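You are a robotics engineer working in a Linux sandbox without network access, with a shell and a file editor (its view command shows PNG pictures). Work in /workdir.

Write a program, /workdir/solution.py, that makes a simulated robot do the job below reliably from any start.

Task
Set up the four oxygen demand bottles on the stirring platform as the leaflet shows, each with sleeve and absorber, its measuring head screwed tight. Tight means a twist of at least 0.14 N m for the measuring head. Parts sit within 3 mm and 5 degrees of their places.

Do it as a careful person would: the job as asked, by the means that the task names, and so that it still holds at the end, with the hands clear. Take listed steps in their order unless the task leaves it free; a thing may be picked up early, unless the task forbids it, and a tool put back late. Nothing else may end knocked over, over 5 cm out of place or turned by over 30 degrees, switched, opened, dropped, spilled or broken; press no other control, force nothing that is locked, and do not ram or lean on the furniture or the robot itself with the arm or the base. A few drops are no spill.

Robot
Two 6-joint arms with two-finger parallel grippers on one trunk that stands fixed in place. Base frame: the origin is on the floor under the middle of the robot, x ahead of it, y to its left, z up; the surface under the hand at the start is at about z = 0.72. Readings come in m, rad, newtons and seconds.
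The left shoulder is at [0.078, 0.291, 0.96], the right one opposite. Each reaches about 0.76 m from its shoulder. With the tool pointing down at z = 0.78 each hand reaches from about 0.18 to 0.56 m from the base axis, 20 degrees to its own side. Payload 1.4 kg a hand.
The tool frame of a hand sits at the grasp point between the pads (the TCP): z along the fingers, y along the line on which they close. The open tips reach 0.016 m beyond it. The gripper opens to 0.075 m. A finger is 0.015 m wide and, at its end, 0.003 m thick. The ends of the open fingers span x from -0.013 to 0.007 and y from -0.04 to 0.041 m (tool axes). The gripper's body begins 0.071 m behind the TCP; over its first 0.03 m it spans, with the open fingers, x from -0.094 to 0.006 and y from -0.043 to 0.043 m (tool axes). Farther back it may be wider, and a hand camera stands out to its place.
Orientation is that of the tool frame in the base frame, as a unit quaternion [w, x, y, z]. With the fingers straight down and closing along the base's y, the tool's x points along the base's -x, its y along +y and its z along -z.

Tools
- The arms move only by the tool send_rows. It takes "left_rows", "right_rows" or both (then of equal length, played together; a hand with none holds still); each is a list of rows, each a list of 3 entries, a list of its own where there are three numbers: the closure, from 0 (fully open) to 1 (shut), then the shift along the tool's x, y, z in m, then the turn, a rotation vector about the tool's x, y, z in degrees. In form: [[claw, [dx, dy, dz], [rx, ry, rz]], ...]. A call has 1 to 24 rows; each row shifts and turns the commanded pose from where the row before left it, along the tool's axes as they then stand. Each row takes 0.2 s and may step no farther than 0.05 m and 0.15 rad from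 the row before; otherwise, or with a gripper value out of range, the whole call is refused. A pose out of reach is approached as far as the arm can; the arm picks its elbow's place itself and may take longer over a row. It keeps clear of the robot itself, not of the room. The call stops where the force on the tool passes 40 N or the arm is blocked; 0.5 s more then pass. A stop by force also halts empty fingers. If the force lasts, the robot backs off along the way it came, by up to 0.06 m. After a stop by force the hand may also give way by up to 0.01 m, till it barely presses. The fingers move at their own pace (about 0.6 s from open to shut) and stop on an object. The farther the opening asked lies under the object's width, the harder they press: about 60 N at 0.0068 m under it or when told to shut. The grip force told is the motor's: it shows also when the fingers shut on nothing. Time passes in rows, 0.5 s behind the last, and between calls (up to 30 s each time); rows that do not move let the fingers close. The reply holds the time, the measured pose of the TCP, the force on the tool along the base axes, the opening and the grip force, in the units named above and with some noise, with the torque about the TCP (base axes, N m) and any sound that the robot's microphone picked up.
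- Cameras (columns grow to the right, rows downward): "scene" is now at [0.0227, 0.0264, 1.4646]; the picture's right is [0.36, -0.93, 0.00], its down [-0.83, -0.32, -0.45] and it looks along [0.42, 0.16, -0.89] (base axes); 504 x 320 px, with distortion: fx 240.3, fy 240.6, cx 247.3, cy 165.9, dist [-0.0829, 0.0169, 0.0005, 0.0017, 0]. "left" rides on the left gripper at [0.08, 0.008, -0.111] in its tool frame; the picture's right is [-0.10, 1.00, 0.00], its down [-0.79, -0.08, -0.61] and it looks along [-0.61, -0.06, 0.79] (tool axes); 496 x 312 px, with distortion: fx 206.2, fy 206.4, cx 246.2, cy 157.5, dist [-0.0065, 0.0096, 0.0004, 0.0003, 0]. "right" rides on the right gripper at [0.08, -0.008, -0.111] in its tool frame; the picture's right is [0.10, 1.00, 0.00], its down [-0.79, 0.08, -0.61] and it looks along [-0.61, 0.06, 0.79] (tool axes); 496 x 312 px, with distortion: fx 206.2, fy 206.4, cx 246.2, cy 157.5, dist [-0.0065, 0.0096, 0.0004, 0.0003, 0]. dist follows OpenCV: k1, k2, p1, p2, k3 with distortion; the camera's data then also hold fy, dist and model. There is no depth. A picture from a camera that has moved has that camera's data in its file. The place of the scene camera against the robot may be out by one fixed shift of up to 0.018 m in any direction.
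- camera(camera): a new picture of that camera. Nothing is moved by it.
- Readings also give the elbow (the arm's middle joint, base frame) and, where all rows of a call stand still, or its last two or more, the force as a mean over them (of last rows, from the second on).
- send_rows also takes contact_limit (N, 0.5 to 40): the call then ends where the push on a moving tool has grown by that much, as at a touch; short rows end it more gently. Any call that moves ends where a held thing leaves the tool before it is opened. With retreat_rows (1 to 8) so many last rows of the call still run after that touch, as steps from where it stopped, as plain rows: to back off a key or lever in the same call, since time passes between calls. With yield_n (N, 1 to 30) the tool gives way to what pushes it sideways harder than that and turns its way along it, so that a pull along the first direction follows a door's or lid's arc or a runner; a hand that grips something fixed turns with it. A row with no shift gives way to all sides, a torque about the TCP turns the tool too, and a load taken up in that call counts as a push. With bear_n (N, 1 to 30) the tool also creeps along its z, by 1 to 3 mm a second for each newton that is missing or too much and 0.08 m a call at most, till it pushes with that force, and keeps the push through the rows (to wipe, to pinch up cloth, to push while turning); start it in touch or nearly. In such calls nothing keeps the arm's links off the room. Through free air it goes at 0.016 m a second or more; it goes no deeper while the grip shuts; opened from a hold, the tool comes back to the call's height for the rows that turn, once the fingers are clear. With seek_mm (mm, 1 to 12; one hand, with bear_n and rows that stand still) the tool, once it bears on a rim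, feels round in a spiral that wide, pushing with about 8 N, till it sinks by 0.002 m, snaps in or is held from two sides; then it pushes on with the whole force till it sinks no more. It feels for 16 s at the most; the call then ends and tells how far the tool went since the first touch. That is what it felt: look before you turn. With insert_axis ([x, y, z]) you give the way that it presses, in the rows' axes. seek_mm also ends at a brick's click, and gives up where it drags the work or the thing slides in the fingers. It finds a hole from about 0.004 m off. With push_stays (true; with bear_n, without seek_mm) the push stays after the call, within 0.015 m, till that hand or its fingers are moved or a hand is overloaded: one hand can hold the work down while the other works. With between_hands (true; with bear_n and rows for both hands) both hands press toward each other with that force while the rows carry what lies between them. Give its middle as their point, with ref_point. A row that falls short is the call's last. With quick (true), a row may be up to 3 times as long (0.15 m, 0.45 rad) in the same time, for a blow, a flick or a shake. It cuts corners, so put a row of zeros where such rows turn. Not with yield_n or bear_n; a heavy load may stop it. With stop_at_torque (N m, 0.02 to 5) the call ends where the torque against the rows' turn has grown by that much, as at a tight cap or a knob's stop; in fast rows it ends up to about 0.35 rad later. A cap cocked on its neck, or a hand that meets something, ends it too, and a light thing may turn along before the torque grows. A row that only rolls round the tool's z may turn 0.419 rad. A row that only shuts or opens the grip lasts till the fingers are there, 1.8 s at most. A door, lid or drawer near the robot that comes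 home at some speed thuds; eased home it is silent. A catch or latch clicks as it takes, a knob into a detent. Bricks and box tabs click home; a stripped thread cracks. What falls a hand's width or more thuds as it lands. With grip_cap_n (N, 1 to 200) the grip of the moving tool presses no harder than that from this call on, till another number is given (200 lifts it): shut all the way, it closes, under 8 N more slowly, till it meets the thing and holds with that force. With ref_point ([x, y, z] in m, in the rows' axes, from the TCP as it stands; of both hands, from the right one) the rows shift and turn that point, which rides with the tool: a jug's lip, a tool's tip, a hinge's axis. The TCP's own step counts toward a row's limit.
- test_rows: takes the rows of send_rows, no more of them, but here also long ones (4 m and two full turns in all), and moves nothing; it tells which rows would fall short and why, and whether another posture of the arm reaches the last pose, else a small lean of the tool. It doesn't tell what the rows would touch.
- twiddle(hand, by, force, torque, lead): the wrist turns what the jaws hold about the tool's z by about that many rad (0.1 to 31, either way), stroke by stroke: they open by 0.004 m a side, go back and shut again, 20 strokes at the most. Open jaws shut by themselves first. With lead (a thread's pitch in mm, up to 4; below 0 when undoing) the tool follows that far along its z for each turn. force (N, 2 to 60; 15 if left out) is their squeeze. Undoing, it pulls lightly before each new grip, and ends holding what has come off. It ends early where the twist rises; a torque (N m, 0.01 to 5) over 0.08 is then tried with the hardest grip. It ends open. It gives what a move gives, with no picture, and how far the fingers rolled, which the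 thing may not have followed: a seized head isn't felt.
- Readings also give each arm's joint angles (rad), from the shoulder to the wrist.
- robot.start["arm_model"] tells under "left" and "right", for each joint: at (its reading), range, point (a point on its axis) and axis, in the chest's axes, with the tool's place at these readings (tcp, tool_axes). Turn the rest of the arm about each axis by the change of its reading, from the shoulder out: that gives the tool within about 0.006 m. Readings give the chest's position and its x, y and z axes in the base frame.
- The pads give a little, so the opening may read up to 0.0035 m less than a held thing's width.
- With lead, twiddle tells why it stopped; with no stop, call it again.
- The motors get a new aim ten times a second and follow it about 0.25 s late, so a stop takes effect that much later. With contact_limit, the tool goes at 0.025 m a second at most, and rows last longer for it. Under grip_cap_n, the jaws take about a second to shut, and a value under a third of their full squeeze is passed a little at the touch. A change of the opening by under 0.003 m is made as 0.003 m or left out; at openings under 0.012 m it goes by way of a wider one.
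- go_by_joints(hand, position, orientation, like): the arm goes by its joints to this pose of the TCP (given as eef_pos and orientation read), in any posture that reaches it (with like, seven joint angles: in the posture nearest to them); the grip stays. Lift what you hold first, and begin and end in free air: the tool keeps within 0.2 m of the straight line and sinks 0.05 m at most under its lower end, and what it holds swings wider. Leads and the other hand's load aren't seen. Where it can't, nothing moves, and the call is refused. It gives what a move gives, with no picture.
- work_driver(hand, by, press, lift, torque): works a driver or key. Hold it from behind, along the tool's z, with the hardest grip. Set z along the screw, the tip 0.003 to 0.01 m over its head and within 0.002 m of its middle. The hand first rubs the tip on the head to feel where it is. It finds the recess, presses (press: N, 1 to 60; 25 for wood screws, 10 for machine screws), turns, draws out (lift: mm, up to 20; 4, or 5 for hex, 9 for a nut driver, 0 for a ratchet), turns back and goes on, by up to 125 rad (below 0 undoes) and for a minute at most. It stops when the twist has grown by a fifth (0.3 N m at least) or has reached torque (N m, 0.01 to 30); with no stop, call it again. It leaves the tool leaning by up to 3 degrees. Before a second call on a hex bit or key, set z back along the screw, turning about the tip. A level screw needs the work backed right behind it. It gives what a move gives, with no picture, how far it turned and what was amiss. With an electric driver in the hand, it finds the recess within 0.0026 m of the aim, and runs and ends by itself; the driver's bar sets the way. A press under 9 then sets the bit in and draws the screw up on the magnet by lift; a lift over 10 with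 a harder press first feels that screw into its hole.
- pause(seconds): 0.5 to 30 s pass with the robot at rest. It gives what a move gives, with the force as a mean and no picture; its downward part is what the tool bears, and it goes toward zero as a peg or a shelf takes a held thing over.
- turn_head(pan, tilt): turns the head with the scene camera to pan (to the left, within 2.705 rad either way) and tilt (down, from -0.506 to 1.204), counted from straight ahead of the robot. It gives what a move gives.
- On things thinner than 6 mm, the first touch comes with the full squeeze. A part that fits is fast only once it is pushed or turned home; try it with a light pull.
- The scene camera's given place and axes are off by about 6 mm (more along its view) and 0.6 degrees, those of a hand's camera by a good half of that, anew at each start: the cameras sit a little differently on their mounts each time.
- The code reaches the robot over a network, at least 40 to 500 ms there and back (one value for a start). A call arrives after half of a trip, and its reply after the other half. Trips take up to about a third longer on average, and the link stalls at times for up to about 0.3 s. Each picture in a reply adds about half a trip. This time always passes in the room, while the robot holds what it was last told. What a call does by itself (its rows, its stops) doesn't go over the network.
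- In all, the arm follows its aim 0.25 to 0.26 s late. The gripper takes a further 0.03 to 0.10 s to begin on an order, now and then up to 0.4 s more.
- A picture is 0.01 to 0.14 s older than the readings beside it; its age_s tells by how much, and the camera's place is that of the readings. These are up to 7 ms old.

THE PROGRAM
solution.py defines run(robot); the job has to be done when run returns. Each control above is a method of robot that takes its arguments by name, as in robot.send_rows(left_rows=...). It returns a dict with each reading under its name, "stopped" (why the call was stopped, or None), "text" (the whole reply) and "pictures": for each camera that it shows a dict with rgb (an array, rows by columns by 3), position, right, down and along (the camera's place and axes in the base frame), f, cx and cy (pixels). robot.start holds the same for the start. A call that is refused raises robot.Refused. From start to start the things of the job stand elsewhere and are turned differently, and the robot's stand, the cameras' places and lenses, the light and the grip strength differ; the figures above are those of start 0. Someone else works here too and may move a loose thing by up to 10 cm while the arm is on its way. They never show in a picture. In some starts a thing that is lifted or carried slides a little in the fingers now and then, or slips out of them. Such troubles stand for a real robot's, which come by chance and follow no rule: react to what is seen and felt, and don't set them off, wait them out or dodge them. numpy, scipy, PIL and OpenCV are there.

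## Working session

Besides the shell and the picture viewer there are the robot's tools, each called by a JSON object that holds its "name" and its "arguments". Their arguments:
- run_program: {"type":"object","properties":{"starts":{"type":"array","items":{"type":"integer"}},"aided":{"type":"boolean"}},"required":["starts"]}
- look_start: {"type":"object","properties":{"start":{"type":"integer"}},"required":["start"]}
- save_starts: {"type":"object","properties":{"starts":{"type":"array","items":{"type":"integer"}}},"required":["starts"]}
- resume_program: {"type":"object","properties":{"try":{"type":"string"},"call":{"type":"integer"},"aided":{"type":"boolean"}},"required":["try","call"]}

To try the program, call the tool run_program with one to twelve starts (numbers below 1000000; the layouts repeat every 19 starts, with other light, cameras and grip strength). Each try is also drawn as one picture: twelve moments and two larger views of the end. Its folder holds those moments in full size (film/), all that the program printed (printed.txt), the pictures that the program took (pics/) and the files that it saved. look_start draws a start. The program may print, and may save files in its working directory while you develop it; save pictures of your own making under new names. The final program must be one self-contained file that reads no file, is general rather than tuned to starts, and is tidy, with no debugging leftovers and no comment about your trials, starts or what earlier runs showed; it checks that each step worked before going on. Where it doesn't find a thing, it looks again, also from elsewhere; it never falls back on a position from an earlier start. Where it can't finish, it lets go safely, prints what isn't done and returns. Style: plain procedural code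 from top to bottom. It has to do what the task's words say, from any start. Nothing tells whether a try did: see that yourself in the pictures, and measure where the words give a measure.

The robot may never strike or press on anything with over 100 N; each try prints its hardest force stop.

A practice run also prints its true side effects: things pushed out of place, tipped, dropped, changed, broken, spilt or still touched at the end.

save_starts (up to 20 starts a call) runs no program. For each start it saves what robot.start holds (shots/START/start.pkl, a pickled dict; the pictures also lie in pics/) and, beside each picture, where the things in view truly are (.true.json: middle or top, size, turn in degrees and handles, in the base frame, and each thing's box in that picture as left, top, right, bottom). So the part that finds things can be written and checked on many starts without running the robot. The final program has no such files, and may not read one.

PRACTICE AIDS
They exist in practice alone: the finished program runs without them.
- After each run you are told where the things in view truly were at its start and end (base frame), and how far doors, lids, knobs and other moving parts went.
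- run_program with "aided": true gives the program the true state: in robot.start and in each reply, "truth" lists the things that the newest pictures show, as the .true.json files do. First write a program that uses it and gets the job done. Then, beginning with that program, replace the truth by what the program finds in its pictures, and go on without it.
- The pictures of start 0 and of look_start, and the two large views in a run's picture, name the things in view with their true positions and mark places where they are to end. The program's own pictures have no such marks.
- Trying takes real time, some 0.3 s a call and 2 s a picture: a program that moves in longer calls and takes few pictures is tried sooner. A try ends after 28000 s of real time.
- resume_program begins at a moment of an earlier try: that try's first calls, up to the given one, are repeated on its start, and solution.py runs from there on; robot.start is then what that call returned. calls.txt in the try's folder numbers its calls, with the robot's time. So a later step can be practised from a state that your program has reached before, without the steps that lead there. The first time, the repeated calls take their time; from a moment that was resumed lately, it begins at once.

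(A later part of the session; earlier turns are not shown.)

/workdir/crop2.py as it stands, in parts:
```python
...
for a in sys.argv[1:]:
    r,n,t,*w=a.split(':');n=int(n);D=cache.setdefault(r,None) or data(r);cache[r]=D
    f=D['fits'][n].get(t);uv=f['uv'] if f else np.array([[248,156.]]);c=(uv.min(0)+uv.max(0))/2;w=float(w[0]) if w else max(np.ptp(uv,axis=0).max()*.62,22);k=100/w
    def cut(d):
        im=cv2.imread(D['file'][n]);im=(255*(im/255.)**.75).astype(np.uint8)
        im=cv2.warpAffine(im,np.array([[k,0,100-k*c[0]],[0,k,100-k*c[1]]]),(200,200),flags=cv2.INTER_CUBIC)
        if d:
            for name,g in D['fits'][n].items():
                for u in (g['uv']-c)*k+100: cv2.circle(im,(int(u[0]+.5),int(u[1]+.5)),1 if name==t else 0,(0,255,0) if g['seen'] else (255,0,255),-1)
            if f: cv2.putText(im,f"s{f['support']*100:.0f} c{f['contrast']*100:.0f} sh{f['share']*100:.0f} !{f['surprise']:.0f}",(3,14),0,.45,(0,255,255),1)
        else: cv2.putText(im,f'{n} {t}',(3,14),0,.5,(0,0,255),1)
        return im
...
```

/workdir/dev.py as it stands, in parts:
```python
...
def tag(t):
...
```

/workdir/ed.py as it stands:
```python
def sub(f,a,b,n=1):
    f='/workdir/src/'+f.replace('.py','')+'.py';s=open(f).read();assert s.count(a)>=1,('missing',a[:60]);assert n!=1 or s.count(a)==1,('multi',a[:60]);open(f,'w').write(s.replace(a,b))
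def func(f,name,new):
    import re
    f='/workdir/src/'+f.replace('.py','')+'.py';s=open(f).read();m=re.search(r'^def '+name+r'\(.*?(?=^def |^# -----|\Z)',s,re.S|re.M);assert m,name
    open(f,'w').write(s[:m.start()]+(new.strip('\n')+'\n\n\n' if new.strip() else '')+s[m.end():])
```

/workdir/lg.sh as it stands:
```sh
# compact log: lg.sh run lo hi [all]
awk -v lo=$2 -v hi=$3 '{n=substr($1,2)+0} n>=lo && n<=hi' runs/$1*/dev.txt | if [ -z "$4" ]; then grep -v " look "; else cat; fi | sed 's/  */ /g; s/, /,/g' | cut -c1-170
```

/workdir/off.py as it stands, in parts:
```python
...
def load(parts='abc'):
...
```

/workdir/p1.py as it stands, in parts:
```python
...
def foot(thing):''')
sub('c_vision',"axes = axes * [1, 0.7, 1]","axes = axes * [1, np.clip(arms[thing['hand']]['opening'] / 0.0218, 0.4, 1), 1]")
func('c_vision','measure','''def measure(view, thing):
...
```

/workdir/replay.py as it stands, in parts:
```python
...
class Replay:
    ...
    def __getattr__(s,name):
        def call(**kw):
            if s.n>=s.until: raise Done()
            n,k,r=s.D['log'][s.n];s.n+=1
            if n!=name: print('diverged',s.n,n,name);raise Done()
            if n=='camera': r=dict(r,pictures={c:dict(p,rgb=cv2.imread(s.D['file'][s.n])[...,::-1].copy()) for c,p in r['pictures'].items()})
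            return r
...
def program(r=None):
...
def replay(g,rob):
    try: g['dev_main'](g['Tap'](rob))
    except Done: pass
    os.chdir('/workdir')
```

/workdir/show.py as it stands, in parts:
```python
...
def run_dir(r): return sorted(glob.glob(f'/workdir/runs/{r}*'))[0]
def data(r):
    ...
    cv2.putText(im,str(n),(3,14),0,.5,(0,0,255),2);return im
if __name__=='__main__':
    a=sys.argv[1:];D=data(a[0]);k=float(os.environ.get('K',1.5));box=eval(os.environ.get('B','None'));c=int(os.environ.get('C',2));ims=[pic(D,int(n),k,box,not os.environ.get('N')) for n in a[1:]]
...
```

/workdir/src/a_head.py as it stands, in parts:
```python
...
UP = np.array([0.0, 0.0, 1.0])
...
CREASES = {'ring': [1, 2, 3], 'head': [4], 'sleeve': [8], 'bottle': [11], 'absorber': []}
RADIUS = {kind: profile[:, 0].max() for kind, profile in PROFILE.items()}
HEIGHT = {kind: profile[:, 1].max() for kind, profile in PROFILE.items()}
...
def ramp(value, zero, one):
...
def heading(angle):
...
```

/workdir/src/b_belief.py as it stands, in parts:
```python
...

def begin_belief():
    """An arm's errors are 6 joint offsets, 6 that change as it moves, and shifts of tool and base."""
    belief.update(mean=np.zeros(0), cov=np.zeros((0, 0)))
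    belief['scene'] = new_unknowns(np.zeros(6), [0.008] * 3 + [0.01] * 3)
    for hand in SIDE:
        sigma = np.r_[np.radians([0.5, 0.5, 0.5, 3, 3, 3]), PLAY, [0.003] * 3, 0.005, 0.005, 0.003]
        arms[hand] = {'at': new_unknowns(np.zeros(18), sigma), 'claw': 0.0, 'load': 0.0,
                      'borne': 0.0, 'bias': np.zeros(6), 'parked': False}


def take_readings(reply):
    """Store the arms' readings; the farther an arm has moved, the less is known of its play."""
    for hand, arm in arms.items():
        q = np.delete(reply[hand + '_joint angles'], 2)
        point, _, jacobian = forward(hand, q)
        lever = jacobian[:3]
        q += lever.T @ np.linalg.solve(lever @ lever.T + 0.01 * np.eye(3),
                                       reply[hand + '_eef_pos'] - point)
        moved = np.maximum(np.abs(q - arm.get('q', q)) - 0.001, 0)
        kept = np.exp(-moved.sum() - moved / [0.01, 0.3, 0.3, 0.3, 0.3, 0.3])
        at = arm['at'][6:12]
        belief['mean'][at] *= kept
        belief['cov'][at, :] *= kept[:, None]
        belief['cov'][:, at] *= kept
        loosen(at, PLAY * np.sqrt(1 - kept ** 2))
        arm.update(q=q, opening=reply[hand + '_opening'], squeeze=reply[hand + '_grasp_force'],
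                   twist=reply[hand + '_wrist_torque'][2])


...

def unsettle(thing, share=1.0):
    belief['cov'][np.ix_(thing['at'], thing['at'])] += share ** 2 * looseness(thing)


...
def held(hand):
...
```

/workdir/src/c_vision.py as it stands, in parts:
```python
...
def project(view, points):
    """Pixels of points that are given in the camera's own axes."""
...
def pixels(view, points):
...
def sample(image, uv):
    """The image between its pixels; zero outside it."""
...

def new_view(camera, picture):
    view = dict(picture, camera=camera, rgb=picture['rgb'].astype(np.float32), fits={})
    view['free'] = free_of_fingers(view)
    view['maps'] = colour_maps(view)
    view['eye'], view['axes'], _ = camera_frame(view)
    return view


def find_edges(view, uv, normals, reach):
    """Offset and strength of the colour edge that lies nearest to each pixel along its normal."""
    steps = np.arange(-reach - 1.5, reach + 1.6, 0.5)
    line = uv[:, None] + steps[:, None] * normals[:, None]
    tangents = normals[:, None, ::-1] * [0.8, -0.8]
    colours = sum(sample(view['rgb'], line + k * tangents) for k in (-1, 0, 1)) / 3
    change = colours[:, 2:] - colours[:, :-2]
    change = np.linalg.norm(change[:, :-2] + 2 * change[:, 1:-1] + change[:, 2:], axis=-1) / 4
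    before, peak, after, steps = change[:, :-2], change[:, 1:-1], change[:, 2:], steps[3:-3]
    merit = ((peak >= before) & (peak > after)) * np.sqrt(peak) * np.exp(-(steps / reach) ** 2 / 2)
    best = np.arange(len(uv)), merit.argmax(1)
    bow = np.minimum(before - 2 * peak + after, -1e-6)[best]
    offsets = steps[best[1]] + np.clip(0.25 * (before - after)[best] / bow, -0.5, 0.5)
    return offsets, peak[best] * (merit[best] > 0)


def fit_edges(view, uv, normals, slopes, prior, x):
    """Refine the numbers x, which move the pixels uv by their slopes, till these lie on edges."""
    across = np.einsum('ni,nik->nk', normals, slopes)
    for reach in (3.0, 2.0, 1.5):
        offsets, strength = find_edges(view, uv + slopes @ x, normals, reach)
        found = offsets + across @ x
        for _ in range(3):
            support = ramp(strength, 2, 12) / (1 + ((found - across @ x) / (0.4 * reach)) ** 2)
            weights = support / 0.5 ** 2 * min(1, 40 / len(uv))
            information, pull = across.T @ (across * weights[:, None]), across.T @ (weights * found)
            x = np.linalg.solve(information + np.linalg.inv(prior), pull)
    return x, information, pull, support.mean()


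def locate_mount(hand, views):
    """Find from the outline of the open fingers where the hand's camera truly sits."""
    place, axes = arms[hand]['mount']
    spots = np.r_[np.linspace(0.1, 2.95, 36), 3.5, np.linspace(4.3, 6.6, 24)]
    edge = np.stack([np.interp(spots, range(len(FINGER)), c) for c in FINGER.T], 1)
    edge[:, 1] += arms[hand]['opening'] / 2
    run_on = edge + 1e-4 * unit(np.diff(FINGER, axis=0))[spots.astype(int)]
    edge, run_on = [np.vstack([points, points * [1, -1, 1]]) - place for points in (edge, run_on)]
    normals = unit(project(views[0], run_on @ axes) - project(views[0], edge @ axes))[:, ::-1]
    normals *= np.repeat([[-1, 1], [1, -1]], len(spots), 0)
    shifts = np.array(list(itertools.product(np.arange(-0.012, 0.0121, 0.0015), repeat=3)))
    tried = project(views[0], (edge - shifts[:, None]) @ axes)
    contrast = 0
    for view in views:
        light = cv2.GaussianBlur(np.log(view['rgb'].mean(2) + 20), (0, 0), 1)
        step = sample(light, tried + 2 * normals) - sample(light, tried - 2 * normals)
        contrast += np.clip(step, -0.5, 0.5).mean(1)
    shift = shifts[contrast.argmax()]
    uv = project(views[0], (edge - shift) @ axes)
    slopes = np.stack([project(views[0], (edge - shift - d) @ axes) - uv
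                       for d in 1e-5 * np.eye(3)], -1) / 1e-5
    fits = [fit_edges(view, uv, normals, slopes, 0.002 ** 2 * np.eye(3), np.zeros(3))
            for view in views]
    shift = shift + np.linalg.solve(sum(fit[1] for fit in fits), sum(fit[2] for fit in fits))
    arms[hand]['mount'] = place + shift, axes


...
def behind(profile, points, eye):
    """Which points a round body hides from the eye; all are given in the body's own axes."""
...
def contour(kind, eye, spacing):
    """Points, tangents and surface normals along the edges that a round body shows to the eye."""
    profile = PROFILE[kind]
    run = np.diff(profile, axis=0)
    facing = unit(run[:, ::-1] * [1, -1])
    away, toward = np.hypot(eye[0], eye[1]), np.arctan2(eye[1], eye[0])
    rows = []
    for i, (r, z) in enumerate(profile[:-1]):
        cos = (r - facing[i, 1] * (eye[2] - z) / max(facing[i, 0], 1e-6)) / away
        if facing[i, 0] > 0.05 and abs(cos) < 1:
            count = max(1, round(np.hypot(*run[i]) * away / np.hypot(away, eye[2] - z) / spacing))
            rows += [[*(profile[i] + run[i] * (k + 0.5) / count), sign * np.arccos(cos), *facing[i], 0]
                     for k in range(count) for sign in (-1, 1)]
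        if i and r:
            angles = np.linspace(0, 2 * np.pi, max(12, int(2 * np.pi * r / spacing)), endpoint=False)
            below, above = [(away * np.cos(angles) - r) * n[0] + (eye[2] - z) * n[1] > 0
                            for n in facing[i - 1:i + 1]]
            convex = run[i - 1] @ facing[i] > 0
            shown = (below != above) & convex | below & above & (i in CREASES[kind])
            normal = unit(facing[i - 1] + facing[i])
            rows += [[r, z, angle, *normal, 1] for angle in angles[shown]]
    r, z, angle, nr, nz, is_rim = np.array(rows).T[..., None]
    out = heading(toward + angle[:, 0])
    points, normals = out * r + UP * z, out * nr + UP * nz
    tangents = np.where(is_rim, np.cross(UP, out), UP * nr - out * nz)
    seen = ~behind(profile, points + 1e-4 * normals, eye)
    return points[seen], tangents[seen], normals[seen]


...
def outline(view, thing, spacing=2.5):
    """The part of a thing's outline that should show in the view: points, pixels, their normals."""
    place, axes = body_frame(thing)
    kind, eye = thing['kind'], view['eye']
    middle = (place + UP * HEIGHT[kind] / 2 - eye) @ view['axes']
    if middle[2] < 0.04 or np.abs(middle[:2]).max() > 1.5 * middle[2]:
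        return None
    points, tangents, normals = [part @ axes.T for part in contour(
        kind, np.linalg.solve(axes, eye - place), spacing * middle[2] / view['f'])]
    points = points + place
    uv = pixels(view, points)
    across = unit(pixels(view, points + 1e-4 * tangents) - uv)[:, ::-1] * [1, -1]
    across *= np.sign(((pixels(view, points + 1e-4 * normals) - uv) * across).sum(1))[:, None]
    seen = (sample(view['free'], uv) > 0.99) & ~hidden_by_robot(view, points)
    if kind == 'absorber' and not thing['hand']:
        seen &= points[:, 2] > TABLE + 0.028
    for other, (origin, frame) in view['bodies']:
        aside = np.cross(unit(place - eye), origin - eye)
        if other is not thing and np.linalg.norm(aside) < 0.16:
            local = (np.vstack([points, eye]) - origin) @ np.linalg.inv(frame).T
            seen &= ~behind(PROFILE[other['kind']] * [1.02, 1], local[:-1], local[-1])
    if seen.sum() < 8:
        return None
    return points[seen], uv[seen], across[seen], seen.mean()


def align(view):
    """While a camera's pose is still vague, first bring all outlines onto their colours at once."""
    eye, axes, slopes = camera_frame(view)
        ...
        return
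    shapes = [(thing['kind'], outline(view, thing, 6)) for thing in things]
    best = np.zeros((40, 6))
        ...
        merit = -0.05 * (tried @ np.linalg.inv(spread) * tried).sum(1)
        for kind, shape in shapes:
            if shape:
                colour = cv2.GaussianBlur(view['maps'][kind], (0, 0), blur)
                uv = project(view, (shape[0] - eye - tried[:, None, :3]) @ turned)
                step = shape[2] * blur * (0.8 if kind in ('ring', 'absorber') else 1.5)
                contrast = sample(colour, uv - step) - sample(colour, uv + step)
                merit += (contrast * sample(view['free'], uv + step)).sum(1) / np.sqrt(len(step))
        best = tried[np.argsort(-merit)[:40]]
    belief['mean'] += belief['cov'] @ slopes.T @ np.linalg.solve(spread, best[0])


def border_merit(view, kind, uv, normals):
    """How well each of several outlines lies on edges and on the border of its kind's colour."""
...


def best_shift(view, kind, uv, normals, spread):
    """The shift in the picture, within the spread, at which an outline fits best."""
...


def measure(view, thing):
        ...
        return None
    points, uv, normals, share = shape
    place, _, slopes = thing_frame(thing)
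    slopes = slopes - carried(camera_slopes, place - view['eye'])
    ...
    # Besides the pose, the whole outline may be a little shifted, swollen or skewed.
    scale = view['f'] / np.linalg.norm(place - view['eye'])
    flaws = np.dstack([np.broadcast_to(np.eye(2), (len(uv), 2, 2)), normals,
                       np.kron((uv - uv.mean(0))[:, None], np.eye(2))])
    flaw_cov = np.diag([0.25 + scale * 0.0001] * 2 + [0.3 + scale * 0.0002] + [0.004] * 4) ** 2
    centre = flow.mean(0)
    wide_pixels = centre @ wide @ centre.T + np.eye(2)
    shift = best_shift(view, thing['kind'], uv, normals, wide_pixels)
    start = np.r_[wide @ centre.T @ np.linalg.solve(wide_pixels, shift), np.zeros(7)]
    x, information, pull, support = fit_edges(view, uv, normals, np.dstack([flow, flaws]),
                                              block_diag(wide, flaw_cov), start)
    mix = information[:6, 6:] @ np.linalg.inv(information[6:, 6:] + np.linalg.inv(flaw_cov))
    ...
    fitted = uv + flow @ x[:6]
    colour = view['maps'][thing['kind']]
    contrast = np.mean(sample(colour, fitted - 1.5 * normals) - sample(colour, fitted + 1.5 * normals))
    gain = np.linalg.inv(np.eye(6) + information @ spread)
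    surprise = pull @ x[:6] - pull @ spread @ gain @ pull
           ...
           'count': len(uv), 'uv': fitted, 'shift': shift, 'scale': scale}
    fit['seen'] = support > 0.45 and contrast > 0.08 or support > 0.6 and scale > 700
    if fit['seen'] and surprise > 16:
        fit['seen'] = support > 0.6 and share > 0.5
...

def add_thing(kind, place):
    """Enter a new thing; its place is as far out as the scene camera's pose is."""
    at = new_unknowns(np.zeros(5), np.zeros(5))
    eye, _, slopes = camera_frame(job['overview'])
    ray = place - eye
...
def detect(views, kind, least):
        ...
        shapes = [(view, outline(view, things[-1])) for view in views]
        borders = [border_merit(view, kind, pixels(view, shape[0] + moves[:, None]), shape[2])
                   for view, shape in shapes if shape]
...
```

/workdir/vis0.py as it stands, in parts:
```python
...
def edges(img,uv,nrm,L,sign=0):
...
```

View /workdir/v/x.png

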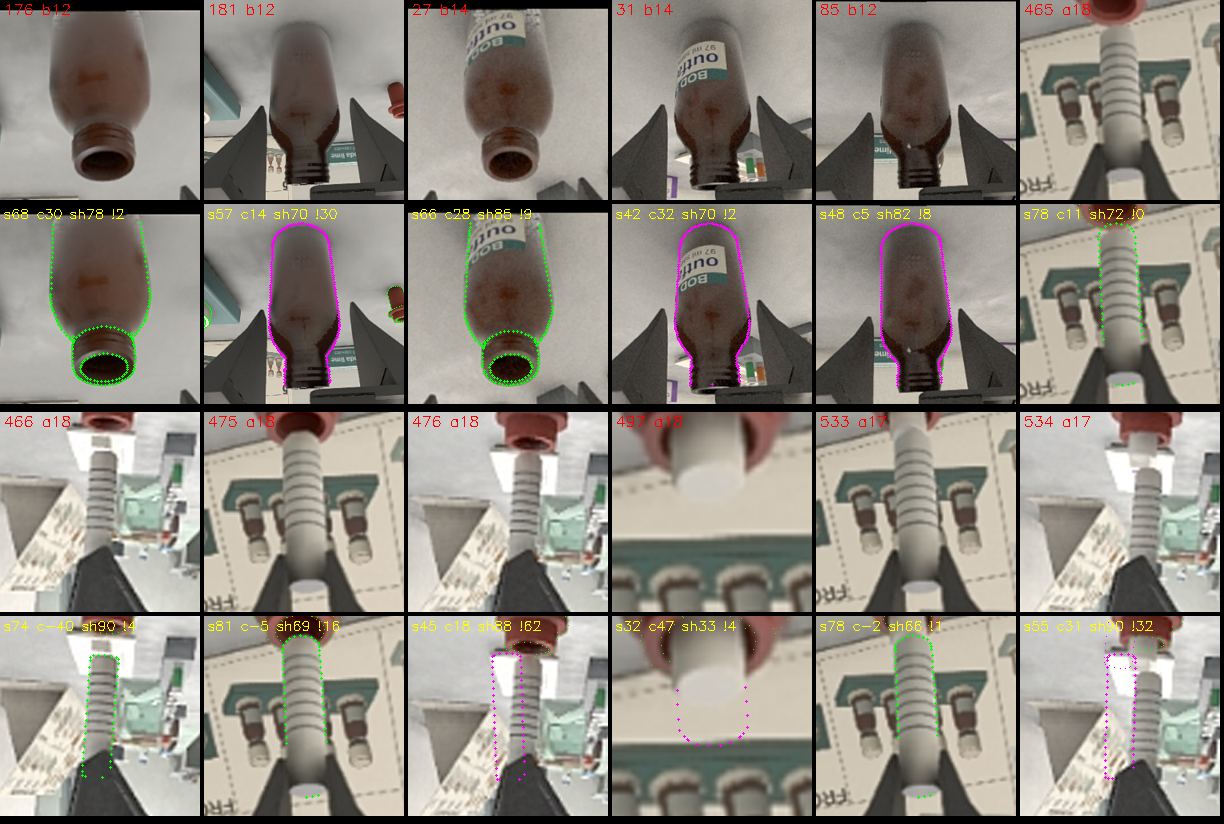

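```bash
cd /workdir; cat > tape.py <<'E'
"""tape.py RUN: record what a run told its filter. shadow(RUN, g, on_look): feed that to other code."""
from replay import *
def record(r):
    g=program(r);rob=Replay(r);T=[];depth=[0];tag=g['tag']
    enc=lambda x:('T',tag(x)) if isinstance(x,dict) and 'kind' in x else x
    def hook(name):
        inner=g[name]
        def outer(*a,**k):
            n0=list(g['things']);depth[0]+=1
            st={h:{k_:v for k_,v in A.items() if k_ in('borne','claw','load','mount')} for h,A in g['arms'].items()}
            hands={tag(t):(t['hand'],t['on'] and tag(t['on'])) for t in g['things']}
            try: res=inner(*a,**k)
            finally: depth[0]-=1
            if not depth[0]:
                if name=='digest':
                    n=max(i for i in rob.D['file'] if i<=rob.n);T.append((name,n,st,hands,(a[0]['camera'],)))
                elif name=='detect': T.append((name,rob.n,st,hands,[(tag(t),t['kind'],g['foot'](t).copy()) for t in g['things'] if not any(t is o for o in n0)]))
                elif name=='take_readings': T.append((name,rob.n,st,hands,()))
                else: T.append((name,rob.n,st,hands,[enc(x) for x in a]))
            return res
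        g[name]=outer
    for n in('take_readings','digest','detect','attach','detach','stand','unsettle','shaken','forget'):
        if n in g: hook(n)
    replay(g,rob);pickle.dump(T,open(run_dir(r)+'/tape.pkl','wb'));return T
def fresh():
    g={};src=''.join(open(f).read() for f in sorted(glob.glob('/workdir/src/*.py')));exec(compile(src,'src','exec'),g);return g
def shadow(r,g,on_look,until=10**9):
    f=run_dir(r)+'/tape.pkl';T=pickle.load(open(f,'rb')) if os.path.exists(f) else record(r);D=data(r);by={}
    g['job'].update(random=np.random.default_rng(0),leaflet=[],misses=[]);g['things'].clear();g['begin_belief']()
    for name,n,st,hands,a in T:
        if n>until: break
        for h in st: g['arms'][h].update(st[h])
        for t,(hand,on) in hands.items():
            if t in by and not hand: by[t]['hand']=None
        rep=D['log'][n-1][2] if n else D['start']
        if name=='take_readings': g['take_readings'](rep)
        elif name=='digest':
            v=g['new_view'](a[0],dict(rep['pictures'][a[0]],rgb=cv2.imread(D['file'][n])[...,::-1].copy()))
            if a[0]=='scene': g['job']['overview']=v
            g['digest'](v);on_look(n,v,by,rep.get('truth'))
        elif name=='detect':
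            for t,kind,p in a: g['add_thing'](kind,p);by[t]=g['things'][-1];by[t]['tag']=t
        else: g[name](*[by[x[1]] if isinstance(x,tuple) and x[:1]==('T',) else x for x in a])
    return D
E
python3 - <<'E'
from tape import *
for r in('022','024_start3','024_start8'): print(len(record(r)))
D=data('024_start3');print(D['log'][465][2]['truth'][:2])
E
python3 crop2.py 024_start3:465:a18:50 024_start3:466:a18:32 024_start3:450:a18 2>&1 | tail -1; sh lg.sh 024_start3 440 456 all
```

```text
recover s11 375; recover s8 392; recover s8 444; recover s8 472; recover s20 482; recover s21 491; recover s22 500; recover s23 509; recover s24 518; Not done: sleeve
[None, None, None, None]
562
recover b12 182; recover b20 196; recover b21 209; recover a18 498; recover a17 648; #440 look right ok s10 s11 b22
#440 seated True s10 [0.5,-0.1,0.2] [-0.2 -0.1] TRUE 0.839 0
#440 CARRY a18 [ 0.4031 -0.0603 0.7272] s10 left [ 35. -78. -14.] 0.3
#446 look left ok r2 r3 h4 H7 s9 b14 B15! a17 a18
#450 look left ok r2 r3 h4 H7! B14! a17 a18
#455 close_in True left a18 [-0.2,0.6,0.3]Traceback (most recent call last):
  File "<stdin>", line 2, in <module>
  File "/workdir/tape.py", line 24, in record
    replay(g,rob);pickle.dump(T,open(run_dir(r)+'/tape.pkl','wb'));return T
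    ~~~~~~^^^^^^^
  File "/workdir/replay.py", line 18, in replay
    try: g['dev_main'](g['Tap'](rob))
         ~~~~~~~~~~~~~^^^^^^^^^^^^^^^
  File "/workdir/runs/024_start3/solution.py", line 1763, in dev_main
    real_run(robot)
    ~~~~~~~~^^^^^^^
  File "/workdir/runs/024_start3/solution.py", line 1682, in run
    fill(kind)
    ~~~~^^^^^^
  File "/workdir/runs/024_start3/solution.py", line 1802, in outer
    return inner(*a, **k)
  File "/workdir/runs/024_start3/solution.py", line 1558, in fill
    return np.isfinite(carry['cost']) and carry_out(part, support if carry.get('direct') else None, carry)
                                          ~~~~~~~~~^^^^^^^^^^^^^^^^^^^^^^^^^^^^^^^^^^^^^^^^^^^^^^^^^^^^^^^
  File "/workdir/runs/024_start3/solution.py", line 1802, in outer
    return inner(*a, **k)
  File "/workdir/runs/024_start3/solution.py", line 1536, in carry_out
    recover(part, hand)
    ~~~~~~~^^^^^^^^^^^^
  File "/workdir/runs/024_start3/solution.py", line 1802, in outer
    return inner(*a, **k)
  File "/workdir/runs/024_start3/solution.py", line 1543, in recover
    raise RuntimeError('held')
RuntimeError: held
```

```bash
cd /workdir; sed -i 's/    except Done: pass/    except (Done,RuntimeError): pass/' replay.py; python3 - <<'E' 2>&1 | tail -4 | cut -c1-900
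from tape import *
for r in('024_start3','024_start8'): record(r)
D=data('024_start3');print();print(D['log'][465][2]['truth'][:2])
# a straightened, enlarged absorber
im=cv2.imread(D['file'][465]);uv=D['fits'][465]['a18']['uv'];c=uv.mean(0)
a=cv2.resize(im[int(c[1]-50):int(c[1]+60),int(c[0]-25):int(c[0]+25)],None,fx=5,fy=5,interpolation=cv2.INTER_CUBIC)
im=cv2.imread(D['file'][466]);uv=D['fits'][466]['a18']['uv'];c=uv.mean(0)
b=cv2.resize(im[int(c[1]-30):int(c[1]+39),int(c[0]-20):int(c[0]+20)],None,fx=8,fy=8,interpolation=cv2.INTER_CUBIC)[:550]
im=cv2.imread(D['file'][450]);uv=D['fits'][450]['a18']['uv'];c=uv.mean(0)
d=cv2.resize(im[int(c[1]-50):int(c[1]+60),int(c[0]-55):int(c[0]+55)],None,fx=5,fy=5,interpolation=cv2.INTER_CUBIC)
cv2.imwrite('v/x.png',np.hstack([a,b,d]))
E
```

```text
recover b12 182; recover b20 196; recover b21 209; recover a18 498; recover a17 648; recover b14 32; recover b12 86; recover b14 181; recover s15 333; recover s15 338; recover s23 361; recover s23 366; recover s24 389; recover s24 394; recover s25 417; recover s25 422; recover s26 445; Not done: sleeve
[None, None, None, None]

[{'name': 'stirring platform', 'centre': [0.521, 0.054, 0.741], 'size': [0.37, 0.11, 0.042], 'yaw': -91.0, 'tilt': 0, 'foot_top_z': [0.72, 0.762]}, {'name': 'oxygen demand bottle', 'centre': [0.52, 0.009, 0.81], 'size': [0.056, 0.056, 0.125], 'yaw': 167.0, 'tilt': 0, 'foot_top_z': [0.748, 0.873]}]
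```

View /workdir/v/x.png

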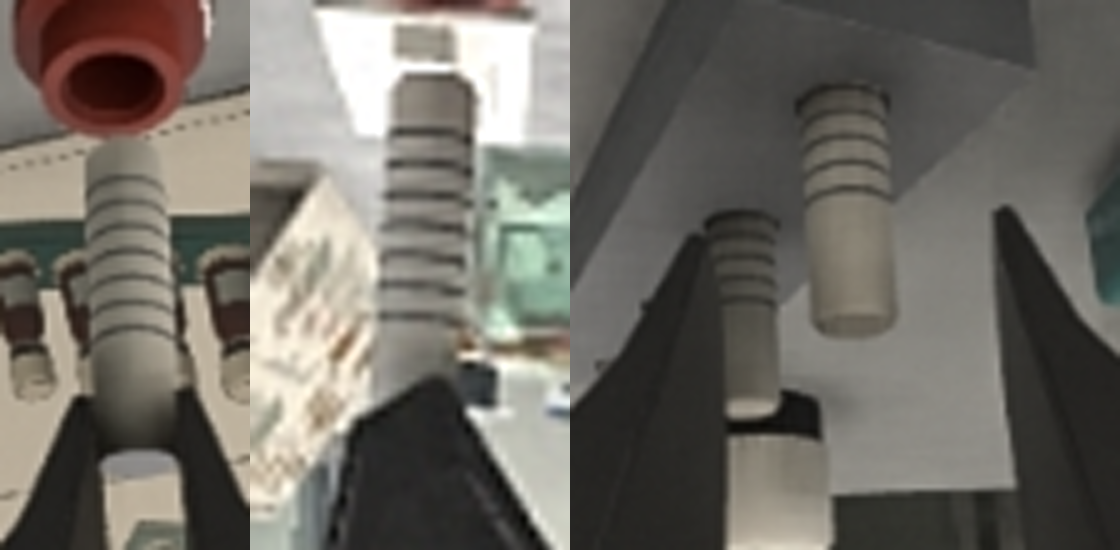

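```bash
cd /workdir; cat > p2.py <<'E'
from ed import *
sub('a_head',"RADIUS = {kind","STRIPES = {'absorber': np.arange(0.008, 0.033, 0.004)}\nSOFTNESS = {'ring': 0.0002, 'head': 0.0002, 'sleeve': 0.0002, 'bottle': 0.0005, 'absorber': 0.0001}\nRADIUS = {kind")
func('c_vision','find_edges','''def find_edges(view, uv, normals, is_stripe, reach):
    """Offset and strength of the colour edge or dark stripe nearest each pixel along its normal."""
    steps = np.arange(-reach - 2, reach + 2.1, 0.5)
    line = uv[:, None] + steps[:, None] * normals[:, None]
    tangents = normals[:, None, ::-1] * [0.8, -0.8]
    colours = sum(sample(view['rgb'], line + k * tangents) for k in (-1, 0, 1)) / 3
    change = colours[:, 3:-1] - colours[:, 1:-3]
    change = np.linalg.norm(change[:, :-2] + 2 * change[:, 1:-1] + change[:, 2:], axis=-1) / 4
    dip = (np.minimum(colours[:, :-6], colours[:, 6:]) + colours[:, :-6] + colours[:, 6:]) / 3
    change[is_stripe] = np.maximum(dip - colours[:, 3:-3], 0).sum(-1)[is_stripe] * 0.6
    before, peak, after, steps = change[:, :-2], change[:, 1:-1], change[:, 2:], steps[4:-4]
    merit = ((peak >= before) & (peak > after)) * np.sqrt(peak) * np.exp(-(steps / reach) ** 2 / 2)
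    best = np.arange(len(uv)), merit.argmax(1)
    bow = np.minimum(before - 2 * peak + after, -1e-6)[best]
    offsets = steps[best[1]] + np.clip(0.25 * (before - after)[best] / bow, -0.5, 0.5)
    return offsets, peak[best] * (merit[best] > 0)
''')
func('c_vision','fit_edges','''def fit_edges(view, shape, slopes, prior, x, blur=0.5):
    """Refine the numbers x, which move a shape's pixels by their slopes, till these lie on edges."""
    across = np.einsum('ni,nik->nk', shape['normals'], slopes)
    for reach in blur + np.array([2.5, 1.5, 1.0]):
        offsets, strength = find_edges(view, shape['uv'] + slopes @ x, shape['normals'],
                                       shape['stripe'], round(2 * reach) / 2)
        found = offsets + across @ x
        for _ in range(3):
            support = ramp(strength, 2, 12) / (1 + ((found - across @ x) / (0.4 * reach)) ** 2)
            weights = support / blur ** 2 * min(1, 40 / len(support))
            information, pull = across.T @ (across * weights[:, None]), across.T @ (weights * found)
            x = np.linalg.solve(information + np.linalg.inv(prior), pull)
    return x, information, pull, support.mean()
''')
sub('c_vision','''    fits = [fit_edges(view, uv, normals, slopes, 0.002 ** 2 * np.eye(3), np.zeros(3))
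            for view in views]''','''    shape = {'uv': uv, 'normals': normals, 'stripe': np.zeros(len(uv), bool)}
    fits = [fit_edges(view, shape, slopes, 0.002 ** 2 * np.eye(3), np.zeros(3)) for view in views]''')
sub('c_vision','''    r, z, angle, nr, nz, is_rim = np.array(rows).T[..., None]
    out = heading(toward + angle[:, 0])
    points, normals = out * r + UP * z, out * nr + UP * nz
    tangents = np.where(is_rim, np.cross(UP, out), UP * nr - out * nz)
    seen = ~behind(profile, points + 1e-4 * normals, eye)
    return points[seen], tangents[seen], normals[seen]''','''    rows += [[RADIUS[kind], z, angle, 1, 0, 2] for z in STRIPES.get(kind, []) for angle in (-0.6, 0, 0.6)
             if spacing < 0.0033 * away / np.hypot(away, eye[2] - z)]
    r, z, angle, nr, nz, style = np.array(rows).T[..., None]
    out = heading(toward + angle[:, 0])
    points, normals = out * r + UP * z, out * nr + UP * nz
    tangents = np.where(style, np.cross(UP, out), UP * nr - out * nz)
    seen = ~behind(profile, points + 1e-4 * normals, eye)
    return points[seen], tangents[seen], normals[seen], style[seen, 0] == 2''')
sub('c_vision','''    """Points, tangents and surface normals along the edges that a round body shows to the eye."""''','''    """Points, tangents and normals along a round body's flanks (0), rims (1) and stripes (2)."""''')
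sub('c_vision','''    points, tangents, normals = [part @ axes.T for part in contour(
        kind, np.linalg.solve(axes, eye - place), spacing * middle[2] / view['f'])]
    points = points + place
''','''    scale = view['f'] / middle[2]
    *vectors, stripe = contour(kind, np.linalg.solve(axes, eye - place), spacing / scale)
    points, tangents, normals = vectors[0] @ axes.T + place, vectors[1] @ axes.T, vectors[2] @ axes.T
''')
sub('c_vision',"    across *= np.sign(((pixels(view, points + 1e-4 * normals) - uv) * across).sum(1))[:, None]","    across[((pixels(view, points + 1e-4 * normals) - uv) * across).sum(1) < 0] *= -1")
sub('c_vision',"    return points[seen], uv[seen], across[seen], seen.mean()","""    return {'kind': kind, 'points': points[seen], 'uv': uv[seen], 'normals': across[seen],
            'stripe': stripe[seen], 'share': seen.mean(), 'scale': scale}""")
sub('c_vision',"""    shapes = [(thing['kind'], outline(view, thing, 6)) for thing in things]""","""    shapes = list(filter(None, (outline(view, thing, 6) for thing in things)))""")
sub('c_vision',"""        for kind, shape in shapes:
            if shape:
                colour = cv2.GaussianBlur(view['maps'][kind], (0, 0), blur)
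                uv = project(view, (shape[0] - eye - tried[:, None, :3]) @ turned)
                step = shape[2] * blur * (0.8 if kind in ('ring', 'absorber') else 1.5)
                contrast = sample(colour, uv - step) - sample(colour, uv + step)
                merit += (contrast * sample(view['free'], uv + step)).sum(1) / np.sqrt(len(step))
""","""        for shape in shapes:
            colour = cv2.GaussianBlur(view['maps'][shape['kind']], (0, 0), blur)
            uv = project(view, (shape['points'] - eye - tried[:, None, :3]) @ turned)
            step = shape['normals'] * blur * (0.8 if shape['kind'] in ('ring', 'absorber') else 1.5)
            contrast = sample(colour, uv - step) - sample(colour, uv + step)
            merit += (contrast * sample(view['free'], uv + step)).sum(1) / np.sqrt(len(step))
""")
func('c_vision','border_merit','''def colour_contrast(view, shape, uv):
    """How much more the inside of an outline at these pixels has its kind's colour than the outside."""
    step = shape['normals'] * max(1.3, 8 * SOFTNESS[shape['kind']] * shape['scale'])
    colour = view['maps'][shape['kind']]
    return (sample(colour, uv - step) - sample(colour, uv + step)).mean(-1)


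def border_merit(view, shape, uv):
    """How well an outline, put at each of several sets of pixels, lies on edges and on its colour."""
    inner, middle, outer = [sample(view['rgb'], uv + k * shape['normals']) for k in (-1.3, 0, 1.3)]
    dip = np.maximum(np.minimum(inner, outer) - middle, 0).sum(-1) * 2
    edge = np.where(shape['stripe'], dip, np.linalg.norm(inner - outer, axis=-1))
    merit = (edge / (edge + 30) * sample(view['free'], uv + 1.3 * shape['normals'])).mean(-1)
    white = shape['kind'] in ('head', 'absorber')
    return merit + 0.6 * ramp(shape['scale'] * white, 800, 500) * colour_contrast(view, shape, uv)
''')
func('c_vision','best_shift','''def best_shift(view, shape, spread):
    """The shift in the picture, within the spread, at which an outline fits best."""
    reach = int(min(3 * np.sqrt(spread.diagonal().max()) + 1, 24))
    shifts = np.array(list(itertools.product(range(-reach, reach + 1), repeat=2)), float)
    some = {key: shape[key][::len(shape['uv']) // 70 + 1] for key in ('uv', 'normals', 'stripe')}
    merit = border_merit(view, dict(shape, **some), some['uv'] + shifts[:, None])
    return shifts[np.argmax(merit - 0.015 * (shifts @ np.linalg.inv(spread) * shifts).sum(1))]
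''')
sub('c_vision',"    points, uv, normals, share = shape\n","    points, uv, share = shape['points'], shape['uv'], shape['share']\n")
sub('c_vision','''    scale = view['f'] / np.linalg.norm(place - view['eye'])
    flaws = np.dstack([np.broadcast_to(np.eye(2), (len(uv), 2, 2)), normals,
                       np.kron((uv - uv.mean(0))[:, None], np.eye(2))])
    flaw_cov = np.diag([0.25 + scale * 0.0001] * 2 + [0.3 + scale * 0.0002] + [0.004] * 4) ** 2
''','''    blur = 0.3 + shape['scale'] * SOFTNESS[thing['kind']]
    flaws = np.dstack([np.broadcast_to(np.eye(2), (len(uv), 2, 2)),
                       shape['normals'] * ~shape['stripe'][:, None],
                       np.kron((uv - uv.mean(0))[:, None], np.eye(2))])
    flaw_cov = np.diag([0.15 + blur / 3] * 2 + [blur] + [0.004] * 4) ** 2
''')
sub('c_vision',"best_shift(view, thing['kind'], uv, normals, wide_pixels)","best_shift(view, shape, wide_pixels)")
sub('c_vision','''fit_edges(view, uv, normals, np.dstack([flow, flaws]),
                                              block_diag(wide, flaw_cov), start)''','''fit_edges(view, shape, np.dstack([flow, flaws]),
                                              block_diag(wide, flaw_cov), start, max(blur, 0.5))''')
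sub('c_vision','''    colour = view['maps'][thing['kind']]
    contrast = np.mean(sample(colour, fitted - 1.5 * normals) - sample(colour, fitted + 1.5 * normals))
''','''    contrast = colour_contrast(view, shape, fitted)
    scale = shape['scale']
''')
sub('c_vision',"border_merit(view, kind, pixels(view, shape[0] + moves[:, None]), shape[2])","border_merit(view, shape, pixels(view, shape['points'] + moves[:, None]))")
sub('c_vision',"""    fit['seen'] = support > 0.45 and contrast > 0.08 or support > 0.6 and scale > 700
""","""    fit['seen'] = support > 0.4 and contrast > 0.1 or support > 0.6 and scale > 700
""")
E
python3 p2.py; cat > t28.py <<'E'
from tape import *
import multiprocessing as mp
def one(r):
    g=fresh();rows=[];rng=np.random.default_rng(0);H=g['HEIGHT'];held=[];fits={}
    def look(n,v,by,truth):
        fits[n]={t['tag']:v['fits'][id(t)] for t in g['things'] if v['fits'].get(id(t))}
        if n<24 or not truth: return
        def true(t):
            c=[x for x in truth if t['kind'] in x['name'].replace('oxygen demand ','')];p=g['foot'](t)+g['UP']*H[t['kind']]/2
            return min([(p-x['centre']) for x in c],key=np.linalg.norm) if c else None
        E={id(t):true(t) for t in g['things']};ok=[e for t in g['things'] if (e:=E[id(t)]) is not None and np.linalg.norm(e)<.015 and not t['hand']]
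        for t in g['things']:
            f=v['fits'].get(id(t));e=E[id(t)]
            if f and (t['kind']=='ring' or e is not None and np.linalg.norm(e)<.02): rows.append((r,n,t['tag'],t['kind'],1+bool(t['hand']),f['support'],f['contrast'],f['scale'],f['share'],f['count'],f['surprise'],f['seen']))
            if t['hand'] and e is not None:
                s=min([o for o in g['things'] if o is not t and o['kind']!='ring' and E[id(o)] is not None and np.linalg.norm(E[id(o)])<.015] or [None],key=lambda o:o and np.linalg.norm(g['foot'](o)-g['foot'](t)))
                if s: held.append((r,n,t['tag'],v['camera'][0]+('*' if v['camera']==t['hand'] else ' '),((e-E[id(s)])*1e3).round(1),f and (round(f['support'],2),round(f['surprise']),bool(f['seen']))))
        # phantoms: every standing thing in view, moved aside or put on an empty support
        if rng.random()<.5:
          for t in list(g['things']):
            if t['hand'] or not v['fits'].get(id(t)): continue
            m,c=g['belief']['mean'].copy(),g['belief']['cov'].copy();a=rng.uniform(0,7);d=g['heading'](a)*rng.uniform(2.2*g['RADIUS'][t['kind']],.1);p=g['foot'](t)+d
            if not any(o['kind']==t['kind'] and np.linalg.norm(g['foot'](o)-p)<2*g['RADIUS'][t['kind']] for o in g['things']):
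                g['belief']['mean'][t['at'][:3]]+=d;f=g['measure'](v,t)
                if f: rows.append((r,n,t['tag'],t['kind'],0,f['support'],f['contrast'],f['scale'],f['share'],f['count'],f['surprise'],f['seen']))
            g['belief']['mean'],g['belief']['cov']=m,c
    shadow(r,g,look);pickle.dump(fits,open(run_dir(r)+'/fits2.pkl','wb'));return rows,held
if __name__=='__main__':
    R=mp.Pool(2).map(one,sys.argv[1:]);rows=sum([a for a,b in R],[]);held=sum([b for a,b in R],[]);pickle.dump((rows,held),open('/tmp/rows.pkl','wb'))
    im=np.full((2*240,5*240,3),255,np.uint8)
    for j,k in enumerate(('ring','bottle','sleeve','absorber','head')):
        for i in range(2):
            cv2.rectangle(im,(j*240+20,i*240+10),(j*240+220,i*240+230),(0,0,0));cv2.putText(im,k+(' near' if i else ' far'),(j*240+24,i*240+24),0,.45,(0,0,0));cv2.line(im,(j*240+20,i*240+170),(j*240+220,i*240+170),(180,)*3);cv2.line(im,(j*240+120,i*240+10),(j*240+120,i*240+230),(180,)*3)
        for x in rows:
            if x[3]==k: cv2.circle(im,(int(j*240+20+200*x[5]),int((x[7]>700)*240+170-160*x[6])),2 if x[8]>.5 else 1,[(0,0,255),(0,160,0),(255,0,0)][x[4]],-1)
        P=[x for x in rows if x[3]==k and x[4] and x[8]>.5];N=[x for x in rows if x[3]==k and not x[4] and x[8]>.5]
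        if P: print(k,'missed',sum(not x[11] for x in P),'surprised',sum(x[10]>16 for x in P),'of',len(P),'false',sum(x[11] for x in N),'of',len(N))
    cv2.imwrite('v/x.png',im)
    for k in 'bsah':
        e=np.array([h[4] for h in held if h[2][0]==k])
        if len(e): print(k,'held error rms',np.sqrt((e**2).mean(0)).round(1),'max',np.abs(e).max(0))
E
python3 t28.py 022 024_start3 024_start8
```

```text
ring missed 67 surprised 6 of 470 false 1 of 150
bottle missed 4 surprised 2 of 605 false 0 of 256
sleeve missed 9 surprised 4 of 630 false 1 of 265
absorber missed 3 surprised 1 of 222 false 11 of 136
head missed 24 surprised 1 of 298 false 0 of 176
b held error rms [1.  1.2 0.7] max [2.4 2.9 2.8]
s held error rms [0.8 0.9 0.5] max [2.1 1.9 1.4]
a held error rms [8.5 1.9 2.1] max [15.6  4.   2.7]
```

View /workdir/v/x.png

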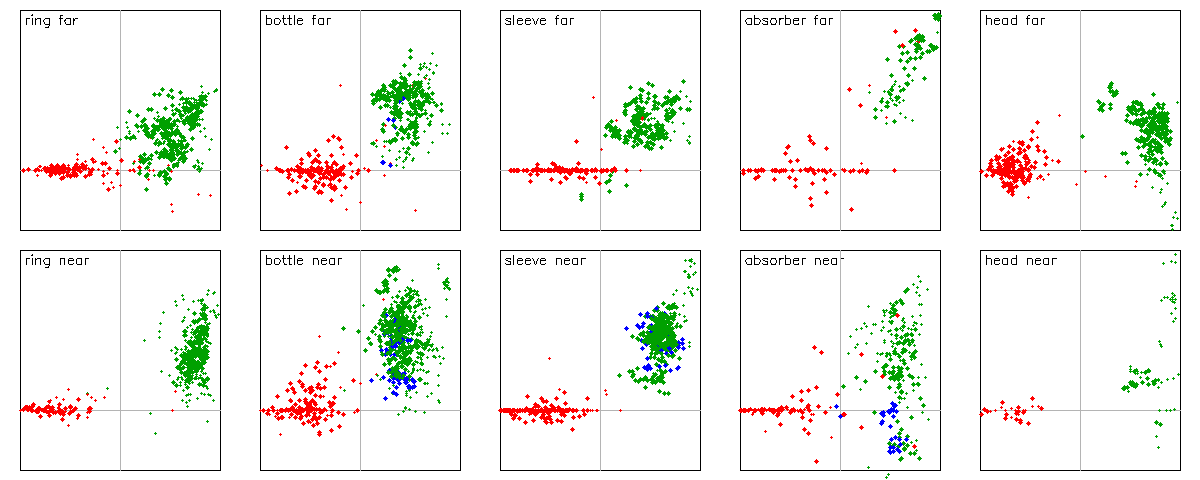

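```bash
cd /workdir; python3 - <<'E'
import pickle
rows,held=pickle.load(open('/tmp/rows.pkl','rb'))
for h in held:
    if h[2][0]=='a' and h[1]<560: print(h[1:4],h[4].tolist(),h[5] and tuple(map(float,h[5])))
E
sed -i "s#D=cache.setdefault(r,None) or data(r);cache\[r\]=D#D=cache.setdefault(r,None) or data(r);cache[r]=D\n    if os.environ.get('S'): D['fits']=pickle.load(open(run_dir(r)+'/fits2.pkl','rb'))#" crop2.py; R=024_start3; S=1 python3 crop2.py $R:466:a18:40 $R:475:a18 $R:476:a18:40 $R:483:a18:40 $R:533:a17 $R:534:a17:40
```

```text
(465, 'a18', 'l*') [1.9, -0.6, -1.1] (0.78, 0.0, 1.0)
(466, 'a18', 'r ') [0.3, -0.1, -0.0] (0.77, 3.0, 1.0)
(475, 'a18', 'l*') [1.0, 0.5, -0.1] (0.77, 5.0, 1.0)
(476, 'a18', 'r ') [0.5, 0.7, 0.1] (0.75, 2.0, 1.0)
(482, 'a18', 'l*') [-0.4, 0.8, 0.2] (0.78, 4.0, 1.0)
(483, 'a18', 'r ') [-0.7, 0.9, 0.2] (0.77, 2.0, 1.0)
(488, 'a18', 'l*') [-0.4, 0.4, -0.2] (0.77, 4.0, 1.0)
(489, 'a18', 'r ') [-0.9, 0.5, -0.0] (0.75, 4.0, 1.0)
(533, 'a17', 'l*') [1.6, -0.9, 1.1] (0.77, 0.0, 1.0)
(534, 'a17', 'r ') [0.4, -0.5, 2.0] (0.8, 2.0, 1.0)
(540, 'a17', 'l*') [-0.7, -0.2, 2.5] (0.76, 1.0, 1.0)
(541, 'a17', 'r ') [-0.8, -0.1, 2.5] (0.75, 1.0, 1.0)
(544, 'a17', 'l*') [-1.9, 0.5, 1.5] (0.72, 7.0, 1.0)
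(545, 'a17', 'r ') [-2.2, 0.7, 1.7] (0.79, 1.0, 1.0)
(548, 'a17', 'l*') [0.5, 0.1, 2.7] (0.71, 5.0, 1.0)
(549, 'a17', 'r ') [0.2, 0.3, 2.7] (0.83, 2.0, 1.0)
(552, 'a17', 'l*') [1.3, -0.7, 1.9] (0.71, 4.0, 1.0)
(553, 'a17', 'r ') [1.1, -0.5, 2.1] (0.75, 1.0, 1.0)
```

View /workdir/v/x.png

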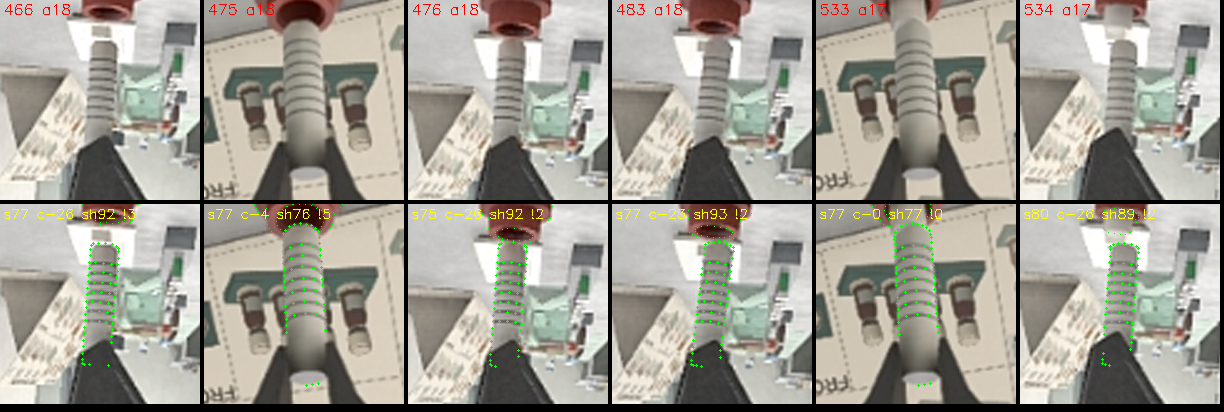

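```bash
cd /workdir; sh lg.sh 024_start8 0 24 all | grep -v "new [rh]"; K=1.2 C=2 python3 show.py 024_start8 6 11 20 22
```

```text
#6 look scene ok 
#6 new s8 [0.29 0.445 0.72 ]
#6 new s9 [0.38 0.23 0.72]
#6 new s10 [0.37 0.29 0.72]
#6 new b11 [0.365 0.4 0.72 ]
#6 new b12 [0.49 0.48 0.72]
#6 new b13 [0.63 0.535 0.72 ]
#6 new b14 [0.295 0.62 0.72 ]
#6 look scene ok r0 r1 r2 r3 h4 h5 h6 h7 s8 s9 s10 b11 b12 b13 b14
#8 look left ok r0 r1 r2 s8 s9 s10 b11 b12 b13 b14
#10 look left ok r0 r1 r2 r3 h4 h5 h6 h7 s9 s10 b11 b12 b13
#12 look left ok r0 r1 r2 r3 h4 h6 h7 b13
#14 look left ok r0 r1 r2 r3 h4 h6 h7 b13
#17 look right ok r0 r1 r2 r3 h4 h6 h7
#19 look right ok R0 r1 r2 r3 h4 h6 s8 s9 s10 b11 b13 b14
#21 look right ok r0 r1 r2 r3 h4 h6 s9 s10 b11 b12 b13
#23 look right ok R0 r1 r2 r3 h4 h6 s8 s9 s10 b11 b12 b13 b14
#24 new s15 [0.185 0.325 0.72 ]
#24 new a16 [0.165 0.06 0.727]
#24 new a17 [0.165 0.015 0.727]
#24 new a18 [0.165 0.105 0.727]
#24 new a19 [0.165 0.1475 0.727 ]
#24 CARRY b14 [0.281 0.6068 0.7201] r3 left [ 25. 54. -38.] 0.0Traceback (most recent call last):
  File "/workdir/show.py", line 16, in <module>
    a=sys.argv[1:];D=data(a[0]);k=float(os.environ.get('K',1.5));box=eval(os.environ.get('B','None'));c=int(os.environ.get('C',2));ims=[pic(D,int(n),k,box,not os.environ.get('N')) for n in a[1:]]
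                                                                                                                                        ~~~^^^^^^^^^^^^^^^^^^^^^^^^^^^^^^^^^^^^^^^^
  File "/workdir/show.py", line 8, in pic
    im=cv2.imread(D['file'][n]);im=(255*(im/255.)**.75).astype(np.uint8);im=cv2.resize(im,None,fx=k,fy=k,interpolation=cv2.INTER_CUBIC)
                  ~~~~~~~~~^^^
KeyError: 11
```

View /workdir/v/x.png

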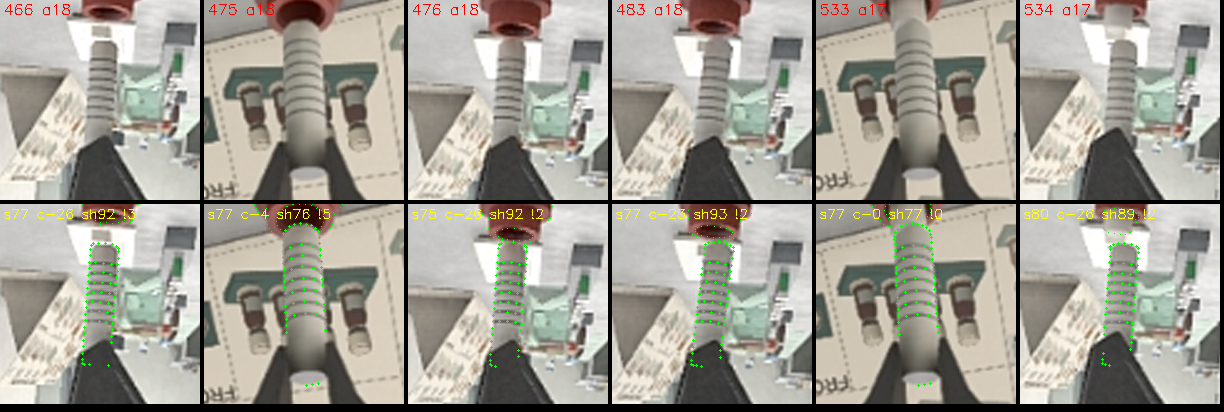

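```bash
cd /workdir; K=1.2 C=2 python3 show.py 024_start8 6 10 19 21
```

```text
(no output)
```

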